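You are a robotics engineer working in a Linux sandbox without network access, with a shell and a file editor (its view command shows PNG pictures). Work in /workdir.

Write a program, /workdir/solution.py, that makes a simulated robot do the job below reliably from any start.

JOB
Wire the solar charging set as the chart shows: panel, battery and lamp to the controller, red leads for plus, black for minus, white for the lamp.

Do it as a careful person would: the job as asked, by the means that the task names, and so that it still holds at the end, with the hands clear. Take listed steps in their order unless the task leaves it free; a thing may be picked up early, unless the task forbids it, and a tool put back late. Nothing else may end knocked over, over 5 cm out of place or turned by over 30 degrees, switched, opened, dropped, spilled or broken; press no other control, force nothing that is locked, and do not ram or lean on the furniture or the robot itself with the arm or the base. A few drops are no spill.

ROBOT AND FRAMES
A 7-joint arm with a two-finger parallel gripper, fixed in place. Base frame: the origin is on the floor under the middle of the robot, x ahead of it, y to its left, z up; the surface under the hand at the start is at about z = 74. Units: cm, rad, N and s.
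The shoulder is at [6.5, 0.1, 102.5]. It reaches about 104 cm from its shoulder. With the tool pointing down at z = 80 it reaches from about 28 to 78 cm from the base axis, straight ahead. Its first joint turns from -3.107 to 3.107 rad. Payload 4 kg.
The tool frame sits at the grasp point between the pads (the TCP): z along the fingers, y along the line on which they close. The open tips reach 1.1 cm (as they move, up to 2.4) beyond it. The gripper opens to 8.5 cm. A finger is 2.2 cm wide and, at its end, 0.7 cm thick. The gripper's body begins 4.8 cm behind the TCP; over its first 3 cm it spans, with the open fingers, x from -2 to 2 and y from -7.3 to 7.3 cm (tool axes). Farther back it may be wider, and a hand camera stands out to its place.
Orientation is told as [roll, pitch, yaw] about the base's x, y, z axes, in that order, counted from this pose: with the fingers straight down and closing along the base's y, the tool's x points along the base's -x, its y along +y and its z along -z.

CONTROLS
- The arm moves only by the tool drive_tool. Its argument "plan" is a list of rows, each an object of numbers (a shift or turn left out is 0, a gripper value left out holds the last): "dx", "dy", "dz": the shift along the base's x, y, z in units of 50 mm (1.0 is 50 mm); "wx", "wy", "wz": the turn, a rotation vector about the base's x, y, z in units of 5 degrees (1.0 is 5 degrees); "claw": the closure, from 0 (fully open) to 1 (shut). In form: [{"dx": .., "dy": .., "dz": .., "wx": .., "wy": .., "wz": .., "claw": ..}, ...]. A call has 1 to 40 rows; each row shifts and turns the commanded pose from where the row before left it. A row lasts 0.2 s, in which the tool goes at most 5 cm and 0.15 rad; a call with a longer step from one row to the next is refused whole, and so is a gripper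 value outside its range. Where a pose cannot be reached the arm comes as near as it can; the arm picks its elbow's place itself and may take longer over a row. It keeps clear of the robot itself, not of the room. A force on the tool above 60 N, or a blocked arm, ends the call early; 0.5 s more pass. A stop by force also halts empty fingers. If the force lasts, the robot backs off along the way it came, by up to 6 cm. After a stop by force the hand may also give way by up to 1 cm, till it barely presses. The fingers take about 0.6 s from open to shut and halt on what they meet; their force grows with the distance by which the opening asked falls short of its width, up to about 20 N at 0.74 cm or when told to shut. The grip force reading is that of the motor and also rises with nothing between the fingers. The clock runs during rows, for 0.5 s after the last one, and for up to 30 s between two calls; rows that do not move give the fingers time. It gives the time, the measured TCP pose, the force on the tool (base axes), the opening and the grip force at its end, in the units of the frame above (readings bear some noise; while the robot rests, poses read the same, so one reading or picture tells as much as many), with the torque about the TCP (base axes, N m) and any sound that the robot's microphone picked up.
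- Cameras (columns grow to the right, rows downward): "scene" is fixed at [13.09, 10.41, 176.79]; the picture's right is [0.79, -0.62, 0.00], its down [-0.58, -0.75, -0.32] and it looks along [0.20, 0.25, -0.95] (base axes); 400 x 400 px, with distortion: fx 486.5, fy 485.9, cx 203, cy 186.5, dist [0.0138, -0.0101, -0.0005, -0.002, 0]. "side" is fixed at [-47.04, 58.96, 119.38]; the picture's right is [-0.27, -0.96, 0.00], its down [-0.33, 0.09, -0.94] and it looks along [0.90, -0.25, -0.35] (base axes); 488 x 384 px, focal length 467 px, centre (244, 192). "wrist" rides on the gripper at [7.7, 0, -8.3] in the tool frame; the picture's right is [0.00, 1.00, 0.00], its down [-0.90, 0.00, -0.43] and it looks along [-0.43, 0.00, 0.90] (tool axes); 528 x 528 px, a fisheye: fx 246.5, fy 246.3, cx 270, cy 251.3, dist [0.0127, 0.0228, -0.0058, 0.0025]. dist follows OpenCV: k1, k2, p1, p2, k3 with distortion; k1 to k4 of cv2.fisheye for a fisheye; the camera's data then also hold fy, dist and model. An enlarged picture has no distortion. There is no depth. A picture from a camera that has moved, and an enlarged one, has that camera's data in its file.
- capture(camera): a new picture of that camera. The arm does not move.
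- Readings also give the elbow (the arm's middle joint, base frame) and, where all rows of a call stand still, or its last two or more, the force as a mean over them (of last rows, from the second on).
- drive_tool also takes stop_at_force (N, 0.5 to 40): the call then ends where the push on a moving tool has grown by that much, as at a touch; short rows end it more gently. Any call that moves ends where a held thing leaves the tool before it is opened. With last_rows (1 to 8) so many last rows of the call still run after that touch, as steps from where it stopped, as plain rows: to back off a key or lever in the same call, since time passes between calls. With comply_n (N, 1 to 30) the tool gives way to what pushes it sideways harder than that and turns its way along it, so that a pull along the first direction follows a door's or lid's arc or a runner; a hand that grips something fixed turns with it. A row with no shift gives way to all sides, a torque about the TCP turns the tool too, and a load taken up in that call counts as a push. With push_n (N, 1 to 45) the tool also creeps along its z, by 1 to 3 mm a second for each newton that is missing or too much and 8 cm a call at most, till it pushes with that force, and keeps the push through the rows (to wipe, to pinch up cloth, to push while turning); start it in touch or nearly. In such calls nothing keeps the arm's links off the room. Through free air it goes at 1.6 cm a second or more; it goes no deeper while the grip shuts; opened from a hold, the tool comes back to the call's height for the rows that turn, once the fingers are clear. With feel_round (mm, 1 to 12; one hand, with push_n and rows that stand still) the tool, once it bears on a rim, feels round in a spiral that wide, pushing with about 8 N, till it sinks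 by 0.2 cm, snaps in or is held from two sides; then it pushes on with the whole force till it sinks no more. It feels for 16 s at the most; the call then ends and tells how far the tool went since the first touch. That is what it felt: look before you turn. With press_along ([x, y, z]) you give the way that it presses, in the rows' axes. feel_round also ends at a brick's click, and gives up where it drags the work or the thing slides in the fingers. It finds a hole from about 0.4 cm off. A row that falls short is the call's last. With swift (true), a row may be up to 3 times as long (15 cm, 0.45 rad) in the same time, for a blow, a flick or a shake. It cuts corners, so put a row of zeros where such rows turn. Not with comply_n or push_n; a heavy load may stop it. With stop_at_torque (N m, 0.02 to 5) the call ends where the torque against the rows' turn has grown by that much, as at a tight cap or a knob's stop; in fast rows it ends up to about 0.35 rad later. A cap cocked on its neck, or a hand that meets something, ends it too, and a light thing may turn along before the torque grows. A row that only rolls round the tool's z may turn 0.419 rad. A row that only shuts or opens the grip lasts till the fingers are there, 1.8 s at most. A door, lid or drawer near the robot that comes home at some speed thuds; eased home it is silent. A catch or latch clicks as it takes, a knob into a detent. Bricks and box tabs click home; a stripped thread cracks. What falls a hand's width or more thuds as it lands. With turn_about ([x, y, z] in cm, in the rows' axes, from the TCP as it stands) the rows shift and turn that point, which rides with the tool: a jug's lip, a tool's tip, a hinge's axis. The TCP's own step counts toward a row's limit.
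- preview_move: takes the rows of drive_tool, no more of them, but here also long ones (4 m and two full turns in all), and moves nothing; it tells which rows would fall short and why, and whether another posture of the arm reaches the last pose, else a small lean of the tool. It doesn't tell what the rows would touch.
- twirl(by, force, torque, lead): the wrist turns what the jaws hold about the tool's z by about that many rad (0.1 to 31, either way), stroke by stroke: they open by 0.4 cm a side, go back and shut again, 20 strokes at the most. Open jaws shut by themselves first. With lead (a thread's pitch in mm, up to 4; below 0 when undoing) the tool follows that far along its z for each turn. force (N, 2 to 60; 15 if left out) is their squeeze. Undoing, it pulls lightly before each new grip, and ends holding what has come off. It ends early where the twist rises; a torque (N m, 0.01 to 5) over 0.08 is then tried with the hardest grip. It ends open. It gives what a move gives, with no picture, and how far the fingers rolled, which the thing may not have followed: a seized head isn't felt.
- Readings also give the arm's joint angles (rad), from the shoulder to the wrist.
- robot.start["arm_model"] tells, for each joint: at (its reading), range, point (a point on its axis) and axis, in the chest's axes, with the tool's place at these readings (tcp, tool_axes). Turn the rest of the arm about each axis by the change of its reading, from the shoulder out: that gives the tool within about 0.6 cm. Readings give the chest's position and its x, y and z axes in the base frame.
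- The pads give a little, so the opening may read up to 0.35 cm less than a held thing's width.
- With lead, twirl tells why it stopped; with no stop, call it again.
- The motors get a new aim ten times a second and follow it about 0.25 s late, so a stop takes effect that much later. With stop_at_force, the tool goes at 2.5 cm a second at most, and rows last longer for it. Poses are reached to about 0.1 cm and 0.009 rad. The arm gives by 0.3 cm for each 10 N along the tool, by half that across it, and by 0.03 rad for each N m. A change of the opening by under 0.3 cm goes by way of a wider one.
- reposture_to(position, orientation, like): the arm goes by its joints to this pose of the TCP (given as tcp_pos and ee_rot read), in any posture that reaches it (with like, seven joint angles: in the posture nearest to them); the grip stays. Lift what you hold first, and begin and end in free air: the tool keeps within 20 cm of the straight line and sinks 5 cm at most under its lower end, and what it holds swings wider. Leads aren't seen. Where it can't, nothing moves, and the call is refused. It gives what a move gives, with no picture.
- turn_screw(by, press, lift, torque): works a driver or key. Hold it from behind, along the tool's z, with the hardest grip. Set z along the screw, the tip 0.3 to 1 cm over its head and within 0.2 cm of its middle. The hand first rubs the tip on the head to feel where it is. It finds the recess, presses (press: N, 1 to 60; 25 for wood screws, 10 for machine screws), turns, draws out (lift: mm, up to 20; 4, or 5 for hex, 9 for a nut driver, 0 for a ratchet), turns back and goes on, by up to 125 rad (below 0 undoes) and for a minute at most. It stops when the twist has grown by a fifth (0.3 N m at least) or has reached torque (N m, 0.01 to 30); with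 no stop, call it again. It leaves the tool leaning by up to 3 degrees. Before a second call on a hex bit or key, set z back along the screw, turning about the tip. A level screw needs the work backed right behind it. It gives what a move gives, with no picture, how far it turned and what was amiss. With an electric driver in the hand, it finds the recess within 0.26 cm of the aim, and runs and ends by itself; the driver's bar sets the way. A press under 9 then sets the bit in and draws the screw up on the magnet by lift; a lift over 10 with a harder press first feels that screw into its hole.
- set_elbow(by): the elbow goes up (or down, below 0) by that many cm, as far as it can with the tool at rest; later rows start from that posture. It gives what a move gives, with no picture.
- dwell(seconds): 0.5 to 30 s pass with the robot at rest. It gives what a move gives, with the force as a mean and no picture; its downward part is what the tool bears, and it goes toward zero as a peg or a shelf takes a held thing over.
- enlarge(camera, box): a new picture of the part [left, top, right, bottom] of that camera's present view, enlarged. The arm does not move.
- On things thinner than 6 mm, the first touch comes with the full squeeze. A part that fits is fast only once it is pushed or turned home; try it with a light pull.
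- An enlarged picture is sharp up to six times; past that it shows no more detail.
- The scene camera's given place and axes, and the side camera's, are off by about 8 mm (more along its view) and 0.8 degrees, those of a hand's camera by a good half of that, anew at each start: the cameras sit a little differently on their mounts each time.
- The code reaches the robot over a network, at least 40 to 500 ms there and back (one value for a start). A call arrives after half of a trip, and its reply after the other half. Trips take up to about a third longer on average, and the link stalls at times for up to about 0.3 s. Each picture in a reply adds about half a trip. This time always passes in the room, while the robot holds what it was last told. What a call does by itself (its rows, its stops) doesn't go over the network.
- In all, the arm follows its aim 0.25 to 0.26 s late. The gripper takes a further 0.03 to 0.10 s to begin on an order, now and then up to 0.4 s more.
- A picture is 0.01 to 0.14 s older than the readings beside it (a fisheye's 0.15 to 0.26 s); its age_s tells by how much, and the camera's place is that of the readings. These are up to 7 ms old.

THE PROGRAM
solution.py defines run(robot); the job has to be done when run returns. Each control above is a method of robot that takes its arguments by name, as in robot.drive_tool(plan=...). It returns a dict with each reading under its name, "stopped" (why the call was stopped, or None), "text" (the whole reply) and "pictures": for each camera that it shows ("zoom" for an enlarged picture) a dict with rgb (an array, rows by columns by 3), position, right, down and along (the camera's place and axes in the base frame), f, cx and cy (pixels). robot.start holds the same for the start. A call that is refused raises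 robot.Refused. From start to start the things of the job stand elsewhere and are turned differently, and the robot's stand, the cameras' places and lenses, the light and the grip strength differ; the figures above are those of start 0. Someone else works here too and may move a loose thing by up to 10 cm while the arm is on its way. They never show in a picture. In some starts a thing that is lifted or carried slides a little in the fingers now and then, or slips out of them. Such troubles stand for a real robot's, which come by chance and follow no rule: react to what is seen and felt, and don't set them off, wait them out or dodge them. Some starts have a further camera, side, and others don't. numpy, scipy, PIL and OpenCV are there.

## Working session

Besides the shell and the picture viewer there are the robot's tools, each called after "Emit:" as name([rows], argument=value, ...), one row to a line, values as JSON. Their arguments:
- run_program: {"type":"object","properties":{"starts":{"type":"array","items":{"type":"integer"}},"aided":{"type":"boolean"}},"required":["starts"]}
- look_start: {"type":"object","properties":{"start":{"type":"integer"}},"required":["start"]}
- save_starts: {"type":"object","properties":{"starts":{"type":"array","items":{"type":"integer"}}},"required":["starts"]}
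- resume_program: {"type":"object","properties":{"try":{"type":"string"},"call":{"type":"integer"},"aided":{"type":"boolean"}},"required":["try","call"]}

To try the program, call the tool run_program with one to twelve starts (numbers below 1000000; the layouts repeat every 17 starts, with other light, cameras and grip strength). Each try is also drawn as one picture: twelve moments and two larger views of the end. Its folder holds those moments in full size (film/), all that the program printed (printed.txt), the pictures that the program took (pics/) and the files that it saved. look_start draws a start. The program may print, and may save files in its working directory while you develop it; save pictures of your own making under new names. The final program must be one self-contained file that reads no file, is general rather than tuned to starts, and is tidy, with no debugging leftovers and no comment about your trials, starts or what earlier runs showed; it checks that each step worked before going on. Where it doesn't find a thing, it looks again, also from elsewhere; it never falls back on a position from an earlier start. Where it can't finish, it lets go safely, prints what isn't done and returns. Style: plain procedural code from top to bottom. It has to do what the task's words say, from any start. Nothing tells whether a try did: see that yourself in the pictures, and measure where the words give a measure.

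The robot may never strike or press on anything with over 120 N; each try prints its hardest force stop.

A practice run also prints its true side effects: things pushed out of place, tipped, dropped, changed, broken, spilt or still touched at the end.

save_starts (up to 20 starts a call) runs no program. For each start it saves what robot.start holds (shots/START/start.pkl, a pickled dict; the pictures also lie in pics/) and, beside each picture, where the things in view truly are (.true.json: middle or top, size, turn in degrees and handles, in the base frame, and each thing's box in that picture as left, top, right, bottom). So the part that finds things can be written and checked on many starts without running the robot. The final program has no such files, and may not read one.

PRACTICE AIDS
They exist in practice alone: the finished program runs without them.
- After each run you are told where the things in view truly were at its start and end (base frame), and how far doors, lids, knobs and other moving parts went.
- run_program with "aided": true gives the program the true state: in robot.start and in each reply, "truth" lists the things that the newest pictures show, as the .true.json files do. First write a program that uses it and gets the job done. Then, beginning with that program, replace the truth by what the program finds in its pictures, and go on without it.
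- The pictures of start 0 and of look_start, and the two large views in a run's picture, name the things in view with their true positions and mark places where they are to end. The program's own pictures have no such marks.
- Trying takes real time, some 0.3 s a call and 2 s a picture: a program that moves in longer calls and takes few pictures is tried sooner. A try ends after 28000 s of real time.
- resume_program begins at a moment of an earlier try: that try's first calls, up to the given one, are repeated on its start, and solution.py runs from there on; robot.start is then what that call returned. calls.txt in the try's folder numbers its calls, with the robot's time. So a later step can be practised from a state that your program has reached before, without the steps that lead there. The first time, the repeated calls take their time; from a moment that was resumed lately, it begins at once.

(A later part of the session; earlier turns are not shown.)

Emit:
run_program(starts=[0,1,2,3,4,6,7,9], aided=true)

```text
start 0: the program ran to its end; ended at 71 s after 34 calls; force stops 0; side effects: none; picture: runs/009_start0/film.png
truly, at the start (base frame, cm): red patch lead middle [11.8, 46.9, 74.3]; red lead plug middle [17.9, 55.7, 74.6], turned -53.0 degrees; red lead plug middle [21.9, 50.3, 74.6], turned -53.0 degrees; black patch lead middle [25.7, 33.3, 74.3]; black lead plug middle [32.2, 41.8, 74.6], turned -56.0 degrees; black lead plug middle [36.0, 36.2, 74.6], turned -56.0 degrees; white patch lead middle [28.9, 28.8, 74.3]; white lead plug middle [34.6, 39.2, 74.6], turned -45.0 degrees; white lead plug middle [39.3, 34.4, 74.6], turned -45.0 degrees; black patch lead middle [39.5, 19.4, 74.4]; black lead plug middle [42.0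, 29.7, 74.6], turned -31.0 degrees; black lead plug middle [47.7, 26.3, 74.6], turned -35.0 degrees; red patch lead middle [46.3, 16.9, 74.3]; red lead plug middle [53.8, 24.6, 74.6], turned -62.0 degrees; red lead plug middle [56.8, 18.5, 74.6], turned -63.0 degrees; red lamp block middle [-2.5, 54.2, 76.3], turned -45.0 degrees
truly, at the end (base frame, cm): red patch lead middle [11.8, 46.9, 74.3]; red lead plug middle [17.9, 55.7, 74.6], turned -53.0 degrees; red lead plug middle [21.9, 50.3, 74.6], turned -53.0 degrees; black patch lead middle [25.7, 33.3, 74.3]; black lead plug middle [32.2, 41.8, 74.6], turned -56.0 degrees; black lead plug middle [36.0, 36.2, 74.6], turned -56.0 degrees; white patch lead middle [28.9, 28.8, 74.3]; white lead plug middle [34.6, 39.2, 74.6], turned -45.0 degrees; white lead plug middle [39.3, 34.4, 74.6], turned -45.0 degrees; black patch lead middle [39.5, 19.4, 74.4]; black lead plug middle [42.0, 29.7, 74.6], turned -31.0 degrees; black lead plug middle [47.7, 26.3, 74.6], turned -35.0 degrees; red patch lead middle [46.3, 16.9, 74.3]; red lead plug middle [53.8, 24.6, 74.6], turned -62.0 degrees; red lead plug middle [56.8, 18.5, 74.6], turned -63.0 degrees; wiring chart middle [48.2, 66.0, 87.3], turned -48.0 degrees
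True

start 1: the program ran to its end; ended at 56 s after 31 calls; force stops 0; side effects: none; picture: runs/009_start1/film.png
truly, at the start (base frame, cm): red patch lead middle [19.4, 51.9, 74.3]; red lead plug middle [24.0, 61.5, 74.6], turned -44.0 degrees; red lead plug middle [28.9, 56.8, 74.6], turned -44.0 degrees; black patch lead middle [36.3, 39.2, 74.3]; black lead plug middle [36.4, 49.9, 74.6], turned -19.0 degrees; black lead plug middle [42.8, 47.7, 74.6], turned -19.0 degrees; white patch lead middle [42.5, 30.5, 74.3]; white lead plug middle [45.1, 42.1, 74.6], turned -29.0 degrees; white lead plug middle [51.0, 38.8, 74.6], turned -29.0 degrees; black patch lead middle [48.6, 22.4, 74.3]; black lead plug middle [53.3, 32.0, 74.6], turned -45.0 degrees; black lead plug middle [58.1, 27.3, 74.6], turned -45.0 degrees; red patch lead middle [53.2, 12.0, 74.3]; red lead plug middle [59.1, 20.8, 74.6], turned -52.0 degrees; red lead plug middle [63.3, 15.4, 74.6], turned -52.0 degrees; red lamp block middle [8.1, 57.7, 76.3], turned -45.0 degrees
truly, at the end (base frame, cm): red patch lead middle [19.4, 51.9, 74.3]; red lead plug middle [24.0, 61.5, 74.6], turned -44.0 degrees; red lead plug middle [28.9, 56.8, 74.6], turned -44.0 degrees; black patch lead middle [36.3, 39.2, 74.3]; black lead plug middle [36.4, 49.9, 74.6], turned -19.0 degrees; black lead plug middle [42.8, 47.7, 74.6], turned -19.0 degrees; white patch lead middle [42.5, 30.5, 74.3]; white lead plug middle [45.1, 42.1, 74.6], turned -29.0 degrees; white lead plug middle [51.0, 38.8, 74.6], turned -29.0 degrees; black patch lead middle [48.6, 22.4, 74.3]; black lead plug middle [53.3, 32.0, 74.6], turned -45.0 degrees; black lead plug middle [58.1, 27.3, 74.6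], turned -45.0 degrees; red patch lead middle [53.2, 12.0, 74.3]; red lead plug middle [59.1, 20.8, 74.6], turned -52.0 degrees; red lead plug middle [63.3, 15.4, 74.6], turned -52.0 degrees; wiring chart middle [63.3, 64.6, 87.3], turned -46.0 degrees
True

start 2: the program ran to its end; ended at 61 s after 34 calls; force stops 0; side effects: none; picture: runs/009_start2/film.png
truly, at the start (base frame, cm): red patch lead middle [19.4, 50.8, 74.3]; red lead plug middle [23.1, 60.9, 74.6], turned -39.0 degrees; red lead plug middle [28.4, 56.6, 74.6], turned -39.0 degrees; black patch lead middle [24.4, 40.6, 74.3]; black lead plug middle [31.9, 48.3, 74.6], turned -63.0 degrees; black lead plug middle [35.0, 42.2, 74.6], turned -63.0 degrees; white patch lead middle [39.3, 28.3, 74.3]; white lead plug middle [40.9, 40.0, 74.6], turned -24.0 degrees; white lead plug middle [47.1, 37.2, 74.6], turned -24.0 degrees; black patch lead middle [43.4, 19.8, 74.3]; black lead plug middle [48.7, 29.1, 74.6], turned -48.0 degrees; black lead plug middle [53.2, 24.0, 74.6], turned -49.0 degrees; red patch lead middle [42.1, 8.8, 74.3]; red lead plug middle [44.6, 19.3, 74.6], turned -32.0 degrees; red lead plug middle [50.3, 15.6, 74.6], turned -32.0 degrees; red lamp block middle [4.5, 54.2, 76.3], turned -45.0 degrees
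truly, at the end (base frame, cm): red patch lead middle [19.4, 50.8, 74.3]; red lead plug middle [23.1, 60.9, 74.6], turned -39.0 degrees; red lead plug middle [28.4, 56.6, 74.6], turned -39.0 degrees; black patch lead middle [24.4, 40.6, 74.3]; black lead plug middle [31.9, 48.3, 74.6], turned -63.0 degrees; black lead plug middle [35.0, 42.2, 74.6], turned -63.0 degrees; white patch lead middle [39.3, 28.3, 74.3]; white lead plug middle [40.9, 40.0, 74.6], turned -24.0 degrees; white lead plug middle [47.1, 37.2, 74.6], turned -24.0 degrees; black patch lead middle [43.4, 19.8, 74.3]; black lead plug middle [48.7, 29.1, 74.6], turned -48.0 degrees; black lead plug middle [53.2, 24.0, 74.6], turned -49.0 degrees; red patch lead middle [42.1, 8.8, 74.3]; red lead plug middle [44.6, 19.3, 74.6], turned -32.0 degrees; red lead plug middle [50.3, 15.6, 74.6], turned -32.0 degrees; wiring chart middle [65.3, 56.8, 87.3], turned -40.0 degrees
True

start 3: the program ran to its end; ended at 70 s after 36 calls; force stops 0; side effects: none; picture: runs/009_start3/film.png
truly, at the start (base frame, cm): red patch lead middle [20.3, 37.9, 74.3]; red lead plug middle [27.6, 45.8, 74.6], turned -61.0 degrees; red lead plug middle [30.9, 39.8, 74.6], turned -61.0 degrees; black patch lead middle [37.2, 26.6, 74.3]; black lead plug middle [37.1, 37.2, 74.6], turned -18.0 degrees; black lead plug middle [43.6, 35.1, 74.6], turned -18.0 degrees; white patch lead middle [39.8, 14.4, 74.3]; white lead plug middle [42.6, 25.9, 74.6], turned -31.0 degrees; white lead plug middle [48.5, 22.4, 74.6], turned -31.0 degrees; black patch lead middle [54.4, 5.8, 74.3]; black lead plug middle [52.2, 16.3, 74.6], turned -7.0 degrees; black lead plug middle [58.9, 15.5, 74.6], turned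 -7.0 degrees; red patch lead middle [51.7, -1.0, 74.4]; red lead plug middle [55.5, 8.8, 74.6], turned -37.0 degrees; red lead plug middle [60.8, 4.7, 74.6], turned -40.0 degrees
truly, at the end (base frame, cm): red patch lead middle [20.3, 37.9, 74.3]; red lead plug middle [27.6, 45.8, 74.6], turned -61.0 degrees; red lead plug middle [30.9, 39.8, 74.6], turned -61.0 degrees; black patch lead middle [37.2, 26.6, 74.3]; black lead plug middle [37.1, 37.2, 74.6], turned -18.0 degrees; black lead plug middle [43.6, 35.1, 74.6], turned -18.0 degrees; white patch lead middle [39.8, 14.4, 74.3]; white lead plug middle [42.6, 25.9, 74.6], turned -31.0 degrees; white lead plug middle [48.5, 22.4, 74.6], turned -31.0 degrees; black patch lead middle [54.4, 5.8, 74.3]; black lead plug middle [52.2, 16.3, 74.6], turned -7.0 degrees; black lead plug middle [58.9, 15.5, 74.6], turned -7.0 degrees; red patch lead middle [51.7, -1.0, 74.4]; red lead plug middle [55.5, 8.8, 74.6], turned -37.0 degrees; red lead plug middle [60.8, 4.7, 74.6], turned -40.0 degrees; wiring chart middle [72.5, 45.7, 87.3], turned -39.0 degrees
True

start 4: the program ran to its end; ended at 80 s after 34 calls; force stops 0; side effects: none; picture: runs/009_start4/film.png
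truly, at the start (base frame, cm): red patch lead middle [21.9, 57.4, 74.3]; red lead plug middle [27.3, 66.6, 74.6], turned -49.0 degrees; red lead plug middle [31.8, 61.5, 74.6], turned -49.0 degrees; black patch lead middle [26.4, 43.6, 74.3]; black lead plug middle [34.6, 50.5, 74.6], turned -69.0 degrees; black lead plug middle [37.0, 44.2, 74.6], turned -69.0 degrees; white patch lead middle [38.4, 28.9, 74.3]; white lead plug middle [41.2, 40.4, 74.6], turned -31.0 degrees; white lead plug middle [47.1, 36.9, 74.6], turned -31.0 degrees; black patch lead middle [47.5, 20.3, 74.4]; black lead plug middle [51.6, 30.2, 74.6], turned -40.0 degrees; black lead plug middle [56.7, 25.5, 74.6], turned -43.0 degrees; red patch lead middle [51.3, 14.1, 74.4]; red lead plug middle [59.3, 20.8, 74.6], turned -69.0 degrees; red lead plug middle [61.9, 15.6, 74.6], turned -64.0 degrees
truly, at the end (base frame, cm): red patch lead middle [21.9, 57.4, 74.3]; red lead plug middle [27.3, 66.6, 74.6], turned -49.0 degrees; red lead plug middle [31.8, 61.5, 74.6], turned -49.0 degrees; black patch lead middle [26.4, 43.6, 74.3]; black lead plug middle [34.6, 50.5, 74.6], turned -69.0 degrees; black lead plug middle [37.0, 44.2, 74.6], turned -69.0 degrees; white patch lead middle [38.4, 28.9, 74.3]; white lead plug middle [41.2, 40.4, 74.6], turned -31.0 degrees; white lead plug middle [47.1, 36.9, 74.6], turned -31.0 degrees; black patch lead middle [47.5, 20.3, 74.4]; black lead plug middle [51.6, 30.2, 74.6], turned -40.0 degrees; black lead plug middle [56.7, 25.5, 74.6], turned -43.0 degrees; red patch lead middle [51.3, 14.1, 74.4]; red lead plug middle [59.3, 20.8, 74.6], turned -69.0 degrees; red lead plug middle [61.9, 15.6, 74.6], turned -64.0 degrees; wiring chart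 middle [62.3, 67.5, 87.3], turned -45.0 degrees
True

start 6: the program ran to its end; ended at 61 s after 35 calls; force stops 0; side effects: none; picture: runs/009_start6/film.png
truly, at the start (base frame, cm): red patch lead middle [35.1, 14.4, 74.3]; red lead plug middle [45.6, 16.5, 74.6], turned -97.0 degrees; red lead plug middle [44.8, 9.7, 74.6], turned -97.0 degrees; black patch lead middle [40.1, 3.7, 74.3]; black lead plug middle [50.3, 0.4, 74.6], turned -127.0 degrees; black lead plug middle [46.2, -5.1, 74.6], turned -127.0 degrees; white patch lead middle [32.7, -19.5, 74.3]; white lead plug middle [39.2, -9.6, 74.6], turned -50.0 degrees; white lead plug middle [43.6, -14.8, 74.6], turned -50.0 degrees; black patch lead middle [39.1, -29.7, 74.3]; black lead plug middle [47.1, -22.5, 74.6], turned -66.0 degrees; black lead plug middle [49.8, -28.8, 74.6], turned -66.0 degrees; red patch lead middle [33.6, -40.4, 74.3]; red lead plug middle [42.6, -34.6, 74.6], turned -75.0 degrees; red lead plug middle [44.3, -41.2, 74.6], turned -75.0 degrees; link block middle [44.5, 25.1, 75.9], turned -90.0 degrees
truly, at the end (base frame, cm): red patch lead middle [35.1, 14.4, 74.3]; red lead plug middle [45.6, 16.5, 74.6], turned -97.0 degrees; red lead plug middle [44.8, 9.7, 74.6], turned -97.0 degrees; black patch lead middle [40.1, 3.7, 74.3]; black lead plug middle [50.3, 0.4, 74.6], turned -127.0 degrees; black lead plug middle [46.2, -5.1, 74.6], turned -127.0 degrees; white patch lead middle [32.7, -19.5, 74.3]; white lead plug middle [39.2, -9.6, 74.6], turned -50.0 degrees; white lead plug middle [43.6, -14.8, 74.6], turned -50.0 degrees; black patch lead middle [39.1, -29.7, 74.3]; black lead plug middle [47.1, -22.5, 74.6], turned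 -66.0 degrees; black lead plug middle [49.8, -28.8, 74.6], turned -66.0 degrees; red patch lead middle [33.6, -40.4, 74.3]; red lead plug middle [42.6, -34.6, 74.6], turned -75.0 degrees; red lead plug middle [44.3, -41.2, 74.6], turned -75.0 degrees; wiring chart middle [77.4, -18.0, 87.3], turned -94.0 degrees
True

start 7: the program ran to its end; ended at 61 s after 34 calls; force stops 0; side effects: none; picture: runs/009_start7/film.png
truly, at the start (base frame, cm): red patch lead middle [30.5, 39.5, 74.3]; red lead plug middle [31.3, 50.5, 74.6], turned -16.0 degrees; red lead plug middle [36.6, 47.5, 74.6], turned -20.0 degrees; black patch lead middle [39.2, 34.3, 74.3]; black lead plug middle [44.7, 43.7, 74.6], turned -45.0 degrees; black lead plug middle [48.9, 38.4, 74.6], turned -47.0 degrees; white patch lead middle [39.4, 27.7, 74.3]; white lead plug middle [43.9, 38.5, 74.6], turned -43.0 degrees; white lead plug middle [49.3, 34.3, 74.6], turned -39.0 degrees; black patch lead middle [52.8, 17.1, 74.4]; black lead plug middle [57.2, 26.9, 74.6], turned -43.0 degrees; black lead plug middle [62.1, 22.3, 74.6], turned -44.0 degrees; red patch lead middle [54.9, 10.4, 74.4]; red lead plug middle [64.4, 15.4, 74.6], turned -81.0 degrees; red lead plug middle [65.4, 8.6, 74.6], turned -81.0 degrees; red lamp block middle [15.1, 50.6, 76.3], turned -45.0 degrees
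truly, at the end (base frame, cm): red patch lead middle [30.5, 39.5, 74.3]; red lead plug middle [31.3, 50.5, 74.6], turned -16.0 degrees; red lead plug middle [36.6, 47.5, 74.6], turned -20.0 degrees; black patch lead middle [39.2, 34.3, 74.3]; black lead plug middle [44.7, 43.7, 74.6], turned -45.0 degrees; black lead plug middle [48.9, 38.4, 74.6], turned -47.0 degrees; white patch lead middle [39.4, 27.7, 74.3]; white lead plug middle [43.9, 38.5, 74.6], turned -43.0 degrees; white lead plug middle [49.3, 34.3, 74.6], turned -39.0 degrees; black patch lead middle [52.8, 17.1, 74.4]; black lead plug middle [57.2, 26.9, 74.6], turned -43.0 degrees; black lead plug middle [62.1, 22.3, 74.6], turned -44.0 degrees; red patch lead middle [54.9, 10.4, 74.4]; red lead plug middle [64.4, 15.4, 74.6], turned -81.0 degrees; red lead plug middle [65.4, 8.6, 74.6], turned -81.0 degrees; wiring chart middle [79.0, 52.7, 87.3], turned -44.0 degrees
True

start 9: the program ran to its end; ended at 69 s after 34 calls; force stops 0; side effects: none; picture: runs/009_start9/film.png
truly, at the start (base frame, cm): red patch lead middle [14.6, 45.7, 74.3]; red lead plug middle [19.1, 55.5, 74.6], turned -43.0 degrees; red lead plug middle [24.0, 50.8, 74.6], turned -43.0 degrees; black patch lead middle [23.8, 37.8, 74.3]; black lead plug middle [27.6, 47.8, 74.6], turned -39.0 degrees; black lead plug middle [32.8, 43.5, 74.6], turned -39.0 degrees; white patch lead middle [36.7, 31.2, 74.5]; white lead plug middle [41.1, 42.0, 74.6], turned -40.0 degrees; white lead plug middle [46.3, 37.6, 74.6], turned -40.0 degrees; black patch lead middle [29.7, 26.5, 74.3]; black lead plug middle [36.0, 35.1, 74.6], turned -55.0 degrees; black lead plug middle [39.9, 29.6, 74.6],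 turned -55.0 degrees; red patch lead middle [42.4, 21.6, 74.3]; red lead plug middle [48.2, 30.6, 74.6], turned -51.0 degrees; red lead plug middle [52.4, 25.3, 74.6], turned -51.0 degrees; red lamp block middle [1.0, 57.7, 76.3], turned -45.0 degrees
truly, at the end (base frame, cm): red patch lead middle [14.6, 45.7, 74.3]; red lead plug middle [19.1, 55.5, 74.6], turned -43.0 degrees; red lead plug middle [24.0, 50.8, 74.6], turned -43.0 degrees; black patch lead middle [23.8, 37.8, 74.3]; black lead plug middle [27.6, 47.8, 74.6], turned -39.0 degrees; black lead plug middle [32.8, 43.5, 74.6], turned -39.0 degrees; white patch lead middle [36.7, 31.2, 74.5]; white lead plug middle [41.1, 42.0, 74.6], turned -40.0 degrees; white lead plug middle [46.3, 37.6, 74.6], turned -40.0 degrees; black patch lead middle [29.7, 26.5, 74.3]; black lead plug middle [36.0, 35.1, 74.6], turned -55.0 degrees; black lead plug middle [39.9, 29.6, 74.6], turned -55.0 degrees; red patch lead middle [42.4, 21.6, 74.3]; red lead plug middle [48.2, 30.6, 74.6], turned -51.0 degrees; red lead plug middle [52.4, 25.3, 74.6], turned -51.0 degrees; wiring chart middle [54.1, 71.6, 87.3], turned -44.0 degrees
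True
```

```bash
cd /workdir; for d in runs/009_*; do echo $d $(cat $d/printed.txt); grep -E "^survey|^origin|stopped" $d/dbg.txt; done
```

```text
runs/009_start0 True
survey 34 rms 0.11161181083127807 err [ 0.3912  0.1107  0.3672 -0.0007  0.0014  0.0026] -0.003905808663352622 0.16367650080217486
origin [38.58 46.87 73.95] -45.04877090951805 
runs/009_start1 True
survey 26 rms 0.1401683813053123 err [ 0.2537  0.1953 -0.185  -0.004   0.0045 -0.0081] 0.01047105303087753 0.49362560252569726
origin [49.54 50.03 73.94] -45.05803113383853 
runs/009_start2 True
survey 34 rms 0.13397797480424936 err [-0.2908  0.2419 -0.467   0.0064 -0.0033 -0.0019] 0.003108954320058065 0.06345537786496057
origin [45.29 47.39 73.94] -44.98088817025649 
runs/009_start3 True
survey 37 rms 0.08744154553767579 err [-0.0706  0.023   0.3106 -0.003  -0.0075 -0.0008] -0.001221830023683205 0.24807607965415898
origin [49.11 36.47 73.92] -45.048797634565226 
runs/009_start4 True
survey 35 rms 0.12550199065238618 err [ 0.1325 -0.1013  0.757  -0.001  -0.0133 -0.0016] 0.0024133330896943307 0.030928297013555133
origin [48.78 50.85 73.89] -45.04659312681006 
runs/009_start6 True
survey 38 rms 0.2011970248295054 err [ 0.1094  0.1454 -0.0291 -0.0053 -0.0019  0.0049] -0.013199990190421031 0.5127615910394463
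origin [55.4  -9.12 73.92] -90.33733031017941 
runs/009_start7 True
survey 35 rms 0.11674867521413068 err [ 0.2877 -0.3162  0.2233 -0.0062  0.0011  0.004 ] -0.004416308489839028 -0.04734528084505861
origin [56.59 42.99 73.9 ] -45.003882135818436 
runs/009_start9 True
survey 33 rms 0.14957381297130254 err [ 0.2308 -0.3428  0.4279  0.0008 -0.0049 -0.0061] 0.006401476396759388 -0.4071913924115201
origin [41.98 50.49 73.96] -45.08561197099529 
```

```bash
cd /workdir && ls && wc -l src/* dev/* && cat src/a_base.py
```

```text
dev
pics
runs
shots
solution.py
src
start0
view
  197 src/a_base.py
  192 src/b_set.py
   14 src/dbg.py
   26 src/z_survey.py
   28 dev/base.py
   33 dev/geo.py
   16 dev/mont.py
    6 dev/t_blue.py
   15 dev/t_row.py
   26 dev/tri0.py
    7 dev/util.py
  560 total
"""Wires the solar charging set: panel, battery and lamp to the controller.

All work is done in the set's own frame (cm): x to the right along the row of
sockets, y into the modules' front faces, z up from the table.
"""
from types import SimpleNamespace

import cv2
import numpy as np
from scipy import ndimage
from scipy.optimize import least_squares
from scipy.spatial.transform import Rotation

TABLE_Z = 74.0          # base frame; refined from the sockets
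SOCKET_Z = 4.2          # sockets above the table
LOOK_Z = 35.0           # height of the hand while it searches
DISC_R = 0.95           # coloured disc round a socket
TOOL_DOWN = np.diag([-1.0, 1.0, -1.0])
X, Y, Z = np.eye(3)


# ---------------------------------------------------------------- geometry

def heading(angle):
    """Level unit vector, turned by angle to the left from y."""
    return np.array([-np.sin(angle), np.cos(angle), 0.0])


def angle_of(vector):
    return np.arctan2(-vector[0], vector[1])


def wrap(angle):
    return (angle + np.pi) % (2 * np.pi) - np.pi


def hand_axes(yaw, lean):
    """Tool axes with the fingers leaning toward heading(yaw) and the camera behind them."""
    return Rotation.from_euler("xyz", [0, -lean, yaw + np.pi / 2]).as_matrix() @ TOOL_DOWN


def project(cam, points):
    """Pixels at which a camera sees points."""
    c = (np.asarray(points, float) - cam.pos) @ cam.axes
    if cam.model == "fisheye":
        r = np.hypot(c[..., 0], c[..., 1]) + 1e-9
        t = np.arctan2(r, c[..., 2])
        scale = t * (1 + sum(k * t ** (2 * i + 2) for i, k in enumerate(cam.dist))) / r
    else:
        scale = 1 / np.maximum(c[..., 2], 1e-6)
    return c[..., :2] * scale[..., None] * cam.f + cam.centre


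def sight_lines(cam, pixels):
    """Unit directions in which a camera sees pixels."""
    pixels = np.asarray(pixels, float).reshape(-1, 1, 2)
    matrix = np.array([[cam.f[0], 0, cam.centre[0]], [0, cam.f[1], cam.centre[1]], [0, 0, 1]])
    undo = cv2.fisheye.undistortPoints if cam.model == "fisheye" else cv2.undistortPoints
    flat = undo(pixels, matrix, cam.dist).reshape(-1, 2)
    lines = np.c_[flat, np.ones(len(flat))] @ cam.axes.T
    return lines / np.linalg.norm(lines, axis=1, keepdims=True)


def on_level(cam, pixels, z):
    """Points at height z that a camera sees at pixels."""
    lines = sight_lines(cam, pixels)
    return cam.pos + lines * (z - cam.pos[2]) / np.minimum(lines[:, 2:], -1e-3)


def sample(cam, points, image=None):
    """The picture's values at a grid of points; nan outside of it."""
    pixels = project(cam, points).astype(np.float32)
    return cv2.remap(cam.rgb if image is None else image, pixels[..., 0], pixels[..., 1],
                     cv2.INTER_LINEAR, borderMode=cv2.BORDER_CONSTANT, borderValue=(np.nan,) * 3)


def camera(st, picture, error=np.zeros(6)):
    """A picture with its camera's place in the working frame, corrected for a mounting error."""
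    axes = np.array([picture["right"], picture["down"], picture["along"]], float).T
    pos = np.asarray(picture["position"], float) + axes @ error[:3]
    axes = axes @ Rotation.from_rotvec(error[3:]).as_matrix()
    return SimpleNamespace(
        rgb=np.asarray(picture["rgb"], np.float32), model=picture.get("model"),
        pos=(pos - st.origin) @ st.frame, axes=st.frame.T @ axes,
        f=np.array([picture["f"], picture.get("fy", picture["f"])], float),
        centre=np.array([picture["cx"], picture["cy"]], float),
        dist=np.asarray(picture.get("dist", np.zeros(4)), float))


def set_frame(st, origin, yaw):
    """Moves the working frame to a place and turn given in the present one."""
    st.origin = st.origin + st.frame @ origin
    st.frame = st.frame @ Rotation.from_rotvec(yaw * Z).as_matrix()


# --------------------------------------------------------------------- arm

def base_pose(reply):
    return (np.array(reply["tcp_pos"], float),
            Rotation.from_euler("xyz", reply["ee_rot"]).as_matrix() @ TOOL_DOWN)


def tool_pose(st):
    """Measured place and axes of the tool."""
    pos, axes = base_pose(st.reply)
    return (pos - st.origin) @ st.frame, st.frame.T @ axes


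def aimed_pose(st):
    """Commanded place and axes of the tool."""
    return (st.aim[0] - st.origin) @ st.frame, st.frame.T @ st.aim[1]


def tool_force(st):
    return np.array(st.reply.get("mean force", st.reply["contact_force"]), float) @ st.frame


def drive(st, poses, step=3.0, rest=2, **options):
    """Leads the tool through poses (place, axes) in straight lines; False if it was stopped."""
    rows, aims = [], []
    pos, axes = st.aim
    for goal, goal_axes in poses:
        goal, goal_axes = st.origin + st.frame @ goal, st.frame @ goal_axes
        turn = Rotation.from_matrix(goal_axes @ axes.T).as_rotvec()
        count = int(np.ceil(max(np.linalg.norm(goal - pos) / step, np.linalg.norm(turn) / 0.11, 1e-6)))
        values = np.r_[(goal - pos) / 5, np.degrees(turn) / 5] / count
        for i in range(1, count + 1):
            rows.append(dict(zip(("dx", "dy", "dz", "wx", "wy", "wz"), map(float, values))))
            aims.append((pos + (goal - pos) * i / count,
                         Rotation.from_rotvec(turn * i / count).as_matrix() @ axes))
        pos, axes = goal, goal_axes
    rows += [{"dx": 0.0}] * rest
    aims += [(pos, axes)] * rest
    for first in range(0, len(rows), 40):
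        st.reply = st.robot.drive_tool(plan=rows[first:first + 40], **options)
        dbg_move(st, aims[first:first + 40][-1], options)  #DBG
        if st.reply["stopped"]:
            st.aim = base_pose(st.reply)
            return False
        st.aim = aims[first:first + 40][-1]
    pos, axes = base_pose(st.reply)
    if np.linalg.norm(tool_force(st)) < 1.5 and rest >= 2:
        if np.linalg.norm(pos - st.aim[0]) > 0.25:
            st.aim = pos, st.aim[1]
        if Rotation.from_matrix(axes @ st.aim[1].T).magnitude() > 0.02:
            st.aim = st.aim[0], axes
    return True


def shift(st, by, **options):
    pos, axes = aimed_pose(st)
    return drive(st, [(pos + by, axes)], **options)


def set_opening(st, width):
    """Opens or shuts the fingers to a width in cm; 0 grips."""
    claw = float(np.clip(1 - width / 8.5, 0, 1))
    st.reply = st.robot.drive_tool(plan=[{"claw": claw}, {"claw": claw}])
    dbg_move(st, st.aim, {"claw": claw})  #DBG


def turn_wrist_over(st, pos, axes):
    """Goes to a pose with joint 6 bent backward, which leaves joint 7 room to turn both ways."""
    pos, axes = st.origin + st.frame @ pos, st.frame @ axes
    angles = Rotation.from_matrix(axes @ TOOL_DOWN).as_euler("xyz")
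    like = [float(np.arctan2(pos[1], pos[0] - 6.5)) + 0.3, 0.3, 0.3, 1.6, 2.7, -1.2, 0.0]
    try:
        st.reply = st.robot.reposture_to(position=pos.tolist(), orientation=angles.tolist(), like=like)
    except st.robot.Refused:
        return False
    st.aim = base_pose(st.reply)
    dbg_move(st, st.aim, {"reposture": like})  #DBG
    return st.reply["joint angles"][5] < 0 < st.reply["joint angles"][4]


def wrist_picture(st):
    return st.robot.capture(camera="wrist")["pictures"]["wrist"]


def close_picture(st, points):
    """An enlarged picture of the hand camera that takes in these points."""
    pos, axes = tool_pose(st)
    lens = SimpleNamespace(**vars(st.lens))
    lens.pos, lens.axes = pos + axes @ lens.pos, axes @ lens.axes
    pixels = project(lens, points)
    middle = (pixels.min(axis=0) + pixels.max(axis=0)) / 2
    half = np.maximum(np.ptp(pixels, axis=0) / 2, 30)
    size = lens.rgb.shape[1::-1]
    box = np.r_[np.maximum(middle - half, 0), np.minimum(middle + half, size)]
    return st.robot.enlarge(camera="wrist", box=[int(v) for v in box])["pictures"]["zoom"]


def viewpoint(st, target, distance, yaw, lean, below=0.0):
    """Tool pose from which the hand camera sees target on its axis, or so many rad below it."""
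    axes = hand_axes(yaw, lean)
    along = axes @ st.lens.axes @ [0, -np.sin(below), np.cos(below)]
    return target - distance * along - axes @ st.lens.pos, axes
```

```bash
cd /workdir && cat src/b_set.py src/dbg.py src/z_survey.py; cat dev/util.py dev/mont.py
```

```text
# --------------------------------------------------------- finding the set

def blue_patches(cam):
    """Strongly blue patches within reach as (area, middle, pixels), the largest first."""
    red, green, blue = cv2.GaussianBlur(cam.rgb, (0, 0), 0.7).transpose(2, 0, 1)
    mask = (blue > 2.1 * red + 4) & (blue > 1.4 * green) & (blue > 45)
    count, labels = cv2.connectedComponents(mask.astype(np.uint8))
    patches = []
    for label in 1 + np.flatnonzero(np.bincount(labels.ravel(), minlength=count)[1:] > 40):
        pixels = np.argwhere(labels == label)[:, ::-1]
        middle = np.median(on_level(cam, pixels, 5.0), axis=0)
        area = len(pixels) * (np.linalg.norm(middle - cam.pos) / cam.f[0]) ** 2
        if area > 8 and 30 < np.linalg.norm(middle[:2]) < 90:
            patches.append((area, middle, pixels))
    return sorted(patches, key=lambda patch: -patch[0])


def near_edge(cam, pixels, z):
    """Middle and facing of a patch's longest edge toward the camera, taken to lie at height z."""
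    ground = on_level(cam, pixels, z)[:, :2]
    hull = cv2.approxPolyDP(cv2.convexHull(ground.astype(np.float32)), 0.5, True)[:, 0].astype(float)
    edges = []
    for a, b in zip(hull, np.roll(hull, -1, axis=0)):
        length = np.linalg.norm(b - a)
        inward = np.array([a[1] - b[1], b[0] - a[0]]) / max(length, 1e-6)
        inward *= np.sign(inward @ (ground.mean(axis=0) - a))
        if 10 < length < 30 and inward @ (a - cam.pos[:2]) > 5:
            edges.append((length, np.r_[(a + b) / 2, 0], angle_of(inward)))
    return max(edges, key=lambda edge: edge[0])[1:] if edges else None


def face_points(xs, zs, y=0.0):
    return np.stack(np.broadcast_arrays(xs[None, :], y, zs[:, None]), axis=-1)


def ring_mean(image, inner, outer, cell):
    reach = int(outer / cell) + 1
    radius = np.hypot(*np.mgrid[-reach:reach + 1, -reach:reach + 1]) * cell
    ring = ((radius >= inner) & (radius <= outer)).astype(np.float32)
    return cv2.filter2D(image, -1, ring / ring.sum())


def find_discs(cam):
    """Sockets on the plane of the front faces as (place, colour), from left to right."""
    cell = 0.1
    xs, zs = np.arange(-50, 50, cell), np.arange(SOCKET_Z - 3, SOCKET_Z + 3, cell)
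    face = np.nan_to_num(sample(cam, face_points(xs, zs))) + 3
    hole, disc, label = (ring_mean(face, *radii, cell) for radii in ((0, 0.2), (0.45, 0.8), (1.1, 1.3)))
    shade = disc / label
    grey = face.mean(axis=2)
    even = np.sqrt(np.maximum(ring_mean(grey ** 2, 1.1, 1.3, cell) / label.mean(axis=2) ** 2 - 1, 0))
    plain = (label.max(axis=2) < 1.5 * label.min(axis=2)) & (label.mean(axis=2) > 40) & (even < 0.25)
    filled = 1 - shade[..., 1] - even
    scores = {
        "red": np.where(shade[..., 0] > 2 * shade[..., 1], filled, 0),
        "black": np.where(shade[..., 0] < 1.4 * shade[..., 1], filled, 0),
        "white": np.where(shade.min(axis=2) > 1.03, 1.25 - hole[..., 1] / disc[..., 1] - even, 0)}
    found = []
    for colour, score in scores.items():
        score = score * plain
        peaks = (score > 0.45) & (score == ndimage.maximum_filter(score, 25))
        found += [(np.array([xs[j], 0, zs[i]]), colour) for i, j in np.argwhere(peaks)
                  if abs(zs[i] - SOCKET_Z) < 1.7]
    return sorted(found, key=lambda item: item[0][0])


def disc_centre(cam, place, colour):
    """The exact middle of a socket near a place on its face, or None if it is not seen whole."""
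    angles = np.linspace(0, 2 * np.pi, 32, endpoint=False)
    spokes = np.stack([np.cos(angles), 0 * angles, np.sin(angles)], axis=1)
    radii = np.arange(0.02, 0.7, 0.02) if colour == "white" else np.arange(0.55, 1.32, 0.02)
    for _ in range(4):
        green = sample(cam, place + spokes[:, None] * radii[:, None])[..., 1]
        low, high = np.median(green[:, :5]), np.median(green[:, -5:])
        if not (np.isfinite(green).all() and high > 1.5 * low):
            return None
        reach = radii[0] + 0.02 * np.clip((high - green) / (high - low), -0.2, 1.2).sum(axis=1)
        offset = 2 * reach @ spokes / len(spokes)
        place = place + offset
    residue = reach - reach.mean() - spokes @ offset
    round_enough = residue.std() < 0.07 and (colour == "white" or abs(reach.mean() - DISC_R) < 0.15)
    return place if round_enough else None


def table_frame(st):
    st.origin, st.frame = TABLE_Z * Z, np.eye(3)


def align_frame(st, picture):
    """Lays the working frame along the sockets in a picture; False if it shows too few."""
    for depth in (0, -2, 2, -4, 4, -6):
        cam = camera(st, picture)
        cam.pos = cam.pos - depth * Y
        places = [place for place, colour in find_discs(cam) if colour != "white"]
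        if len(places) >= 5:
            places = on_level(cam, project(cam, places), SOCKET_Z) + depth * Y
            steps = [b - a for i, a in enumerate(places) for b in places[i + 1:]]
            slope = np.median([step[1] / step[0] for step in steps if step[0] > 1])
            set_frame(st, np.median(places[:, 1] - slope * places[:, 0]) * Y, np.arctan(slope))
            return True
    return False


def full_row(st):
    """Looks along the front faces till the chart's ten sockets are seen; None if they are not."""
    for x, distance, yaw in ((3, 31, 0), (4, 27, 0), (-3, 29, 0.15), (8, 32, -0.15)):
        target = np.array([x, 0, SOCKET_Z])
        drive(st, [viewpoint(st, target, distance, yaw, 0.3)])
        picture = close_picture(st, [target - 30 * X, target + 30 * X])
        if not align_frame(st, picture):
            continue
        row = [(place, colour) for place, colour in find_discs(camera(st, picture))
               if abs(place[2] - SOCKET_Z) < 0.6]
        colours = [colour for _, colour in row]
        dbg("row", [(np.round(p, 1).tolist(), c) for p, c in row])  #DBG
        if (len(row) == 10 and colours[6] == colours[9] == "white"
                and all({colours[i], colours[i + 1]} == {"red", "black"} for i in (0, 2, 4, 7))):
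            return row
    return None


def find_row(st):
    """Finds the controller and the row of sockets; returns them roughly, or None."""
    table_frame(st)
    shift(st, max(LOOK_Z - tool_pose(st)[0][2], 0) * Z)
    cams = [camera(st, picture) for picture in st.robot.start["pictures"].values()]
    patches = sorted(sum(map(blue_patches, cams), []), key=lambda patch: -patch[0])
    turned = False
    for guess in [patch[1] for patch in patches[:4]] + [tool_pose(st)[0]]:
        bearing = angle_of(guess)
        pos = np.clip(np.linalg.norm(guess[:2]) - 22, 40, 50) * heading(bearing) + LOOK_Z * Z
        turned = turned or turn_wrist_over(st, pos, hand_axes(bearing, 0.25))
        for yaw in (bearing, bearing + 0.6, bearing - 0.6) if turned else ():
            drive(st, [(pos, hand_axes(yaw, 0.25))])
            cam = camera(st, wrist_picture(st))
            edges = [near_edge(cam, pixels, 6.0) for area, _, pixels in blue_patches(cam) if area > 30]
            if edges and edges[0]:
                set_frame(st, *edges[0])
                row = full_row(st)
                if row:
                    return row
                table_frame(st)
    return None


def survey(st, row):
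    """Measures the sockets and the hand camera's mounting error from several views."""
    places, colours = np.array([place for place, _ in row]), [colour for _, colour in row]
    left, right = places[0, 0], places[-1, 0]
    views = [(0.5, 21, 0.0, 0.4), (0.15, 21, 0.4, 0.35), (0.25, 24, -0.45, 0.0),
             (0.7, 24, 0.45, 0.0), (0.85, 21, -0.35, 0.35),
             (0.05, 21, 0.0, 0.3), (0.5, 26, 0.0, 0.1), (0.95, 21, 0.0, 0.3)]
    pictures, seen = [], []
    for part, distance, yaw, lean in views:
        target = np.array([left + part * (right - left), 0, SOCKET_Z])
        drive(st, [viewpoint(st, target, distance, yaw, lean)], rest=3)
        pictures.append(close_picture(st, [target - 18 * X, target + 18 * X]))
        cam = camera(st, pictures[-1])
        for near, colour in find_discs(cam):
            index = np.argmin(np.linalg.norm(places - near, axis=1))
            centre = disc_centre(cam, near, colour)
            line = near - cam.pos
            if (centre is not None and colour == colours[index] and abs(near[0] - places[index, 0]) < 2.5
                    and line[1] > 0.38 * np.linalg.norm(line)):
                seen.append((len(pictures) - 1, index, project(cam, centre)))
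        if len(pictures) >= 5 and np.bincount([s[1] for s in seen], minlength=10).min() >= 2:
            break
    else:
        return False

    dbg_keep("survey", pictures=pictures, seen=seen, places=places, origin=st.origin, frame=st.frame)  #DBG
    view, index, pixels = map(np.array, zip(*seen))
    lenses = [dict(picture, rgb=0) for picture in pictures]

    def misfit(values):
        points = values[6:].reshape(-1, 3)
        expected = np.array([project(camera(st, lens, values[:6]), points) for lens in lenses])
        return np.r_[(expected[view, index] - pixels).ravel(), values[:3] / 5, values[3:6] * 10]

    fit = least_squares(misfit, np.r_[np.zeros(6), places.ravel()], loss="soft_l1", f_scale=0.2, x_scale="jac")
    places = fit.x[6:].reshape(-1, 3)
    slope, depth = np.polyfit(places[:, 0], places[:, 1], 1)
    dbg("survey", len(seen), "rms", np.sqrt(np.mean(fit.fun[:-6] ** 2)), "err", np.round(fit.x[:6], 4), slope, depth)  #DBG
    in_base = st.origin + places @ st.frame.T
    set_frame(st, np.array([0, depth, np.median(places[:, 2]) - SOCKET_Z]), np.arctan(slope))
    st.cam_error = fit.x[:6]
    st.sockets = [SimpleNamespace(pos=(place - st.origin) @ st.frame, colour=colour, filled=False)
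                  for place, colour in zip(in_base, colours)]
    dbg("origin", np.round(st.origin, 2), np.degrees(angle_of(st.frame[:, 1])), "\n", np.round([s.pos for s in st.sockets], 2).T)  #DBG
    return np.median(np.abs(fit.fun[:-6])) < 0.5


import pickle as _pk, time as _time  #DBG
_LOG = []  #DBG
_OUT = []  #DBG
np.set_printoptions(suppress=True, linewidth=200)  #DBG
def dbg(*a): _OUT.append(" ".join(map(str, a))); open("dbg.txt", "w").write("\n".join(_OUT) + "\n")  #DBG
def dbg_keep(kind, **kw): _LOG.append(dict(kind=kind, **kw))  #DBG
def dbg_dump(): _pk.dump(_LOG, open("log.pkl", "wb"))  #DBG
def dbg_move(st, aim, options):  #DBG
    r = st.reply; p, R = base_pose(r)  #DBG
    q, Q = tool_pose(st)  #DBG
    extra = [l for l in r["text"].split("\n") if any(w in l for w in ("sound", "heard", "click", "thud", "went since"))]  #DBG
    dbg("  t=%.0f" % r["time_s"], np.round(q, 2), "yaw %.0f" % np.degrees(angle_of(-Q[:, 0])), "err", np.round((p - aim[0]) @ st.frame, 2), "F", np.round(tool_force(st), 1), r["opening"], options, (r["stopped"] or "")[:90], extra, np.round(r["joint angles"], 1).tolist())  #DBG


def begin(robot):
    pos, axes = base_pose(robot.start)
    st = SimpleNamespace(robot=robot, reply=robot.start, aim=(pos, axes), origin=pos, frame=axes, cam_error=np.zeros(6))
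    st.lens = camera(st, robot.start["pictures"]["wrist"])
    return st


def run(robot):
    st = begin(robot)
    dbg("mount", st.lens.pos, st.lens.axes)
    row = find_row(st)
    if not row: print("no row"); return
    print(survey(st, row))
    state = {k: v for k, v in vars(st).items() if k != "robot"}
    dbg_keep("state", state=state, start_truth=robot.start.get("truth"))
    for x in (-12, 5, 22):
        drive(st, [viewpoint(st, np.array([x, -16, 0]), 30, 0, -0.15, 0.28)], rest=3)
        r = robot.enlarge(camera="wrist", box=[150, 60, 390, 300]); dbg_keep("zoom", pic=r["pictures"]["zoom"], truth=r.get("truth"))
    drive(st, [viewpoint(st, np.array([5, -16, 0]), 34, 0, -0.15, 0.28)], rest=3)
    r = robot.capture(camera="wrist"); dbg_keep("wide", pic=r["pictures"]["wrist"], truth=r.get("truth"), reply=st.reply)
    drive(st, [(np.array([5, -12, 22]), hand_axes(0, -0.3))], rest=3)
    set_opening(st, 1.3); shift(st, 0*Z)
    r = robot.enlarge(camera="wrist", box=[200, 250, 340, 390]); dbg_keep("fingers", pic=r["pictures"]["zoom"], reply=st.reply)
    dbg_dump()
import json, cv2, numpy as np, glob, pickle
def load(path):
    d = json.load(open(path.replace('.png', '.json'))); d['rgb'] = cv2.imread(path)[..., ::-1].copy(); return d
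def save(path, im, k=1):
    im = np.nan_to_num(np.asarray(im, np.float32)).clip(0, 255).astype(np.uint8)
    if k != 1: im = cv2.resize(im, None, fx=k, fy=k, interpolation=cv2.INTER_CUBIC if k > 1 else cv2.INTER_AREA)
    cv2.imwrite(path, im[..., ::-1] if im.ndim == 3 else im)
import sys, cv2, numpy as np
# mont.py out cols scale rot files...
out, cols, sc, rot = sys.argv[1], int(sys.argv[2]), float(sys.argv[3]), int(sys.argv[4])
ims = []
for f in sys.argv[5:]:
    im = cv2.imread(f)
    if rot: im = im[::-1, ::-1]
    im = cv2.resize(im, None, fx=sc, fy=sc, interpolation=cv2.INTER_CUBIC if sc > 1 else cv2.INTER_AREA)
    cv2.putText(im, '/'.join(f.split('/')[-3:]).replace('/pics', '').replace('.png', ''), (3, 14), 0, 0.45, (0, 255, 255), 1)
    ims.append(im)
h = max(i.shape[0] for i in ims); w = max(i.shape[1] for i in ims)
rows = -(-len(ims) // cols)
a = np.zeros((rows * h, cols * w, 3), np.uint8)
for k, im in enumerate(ims):
    a[k // cols * h:k // cols * h + im.shape[0], k % cols * w:k % cols * w + im.shape[1]] = im
cv2.imwrite(out, a)
```

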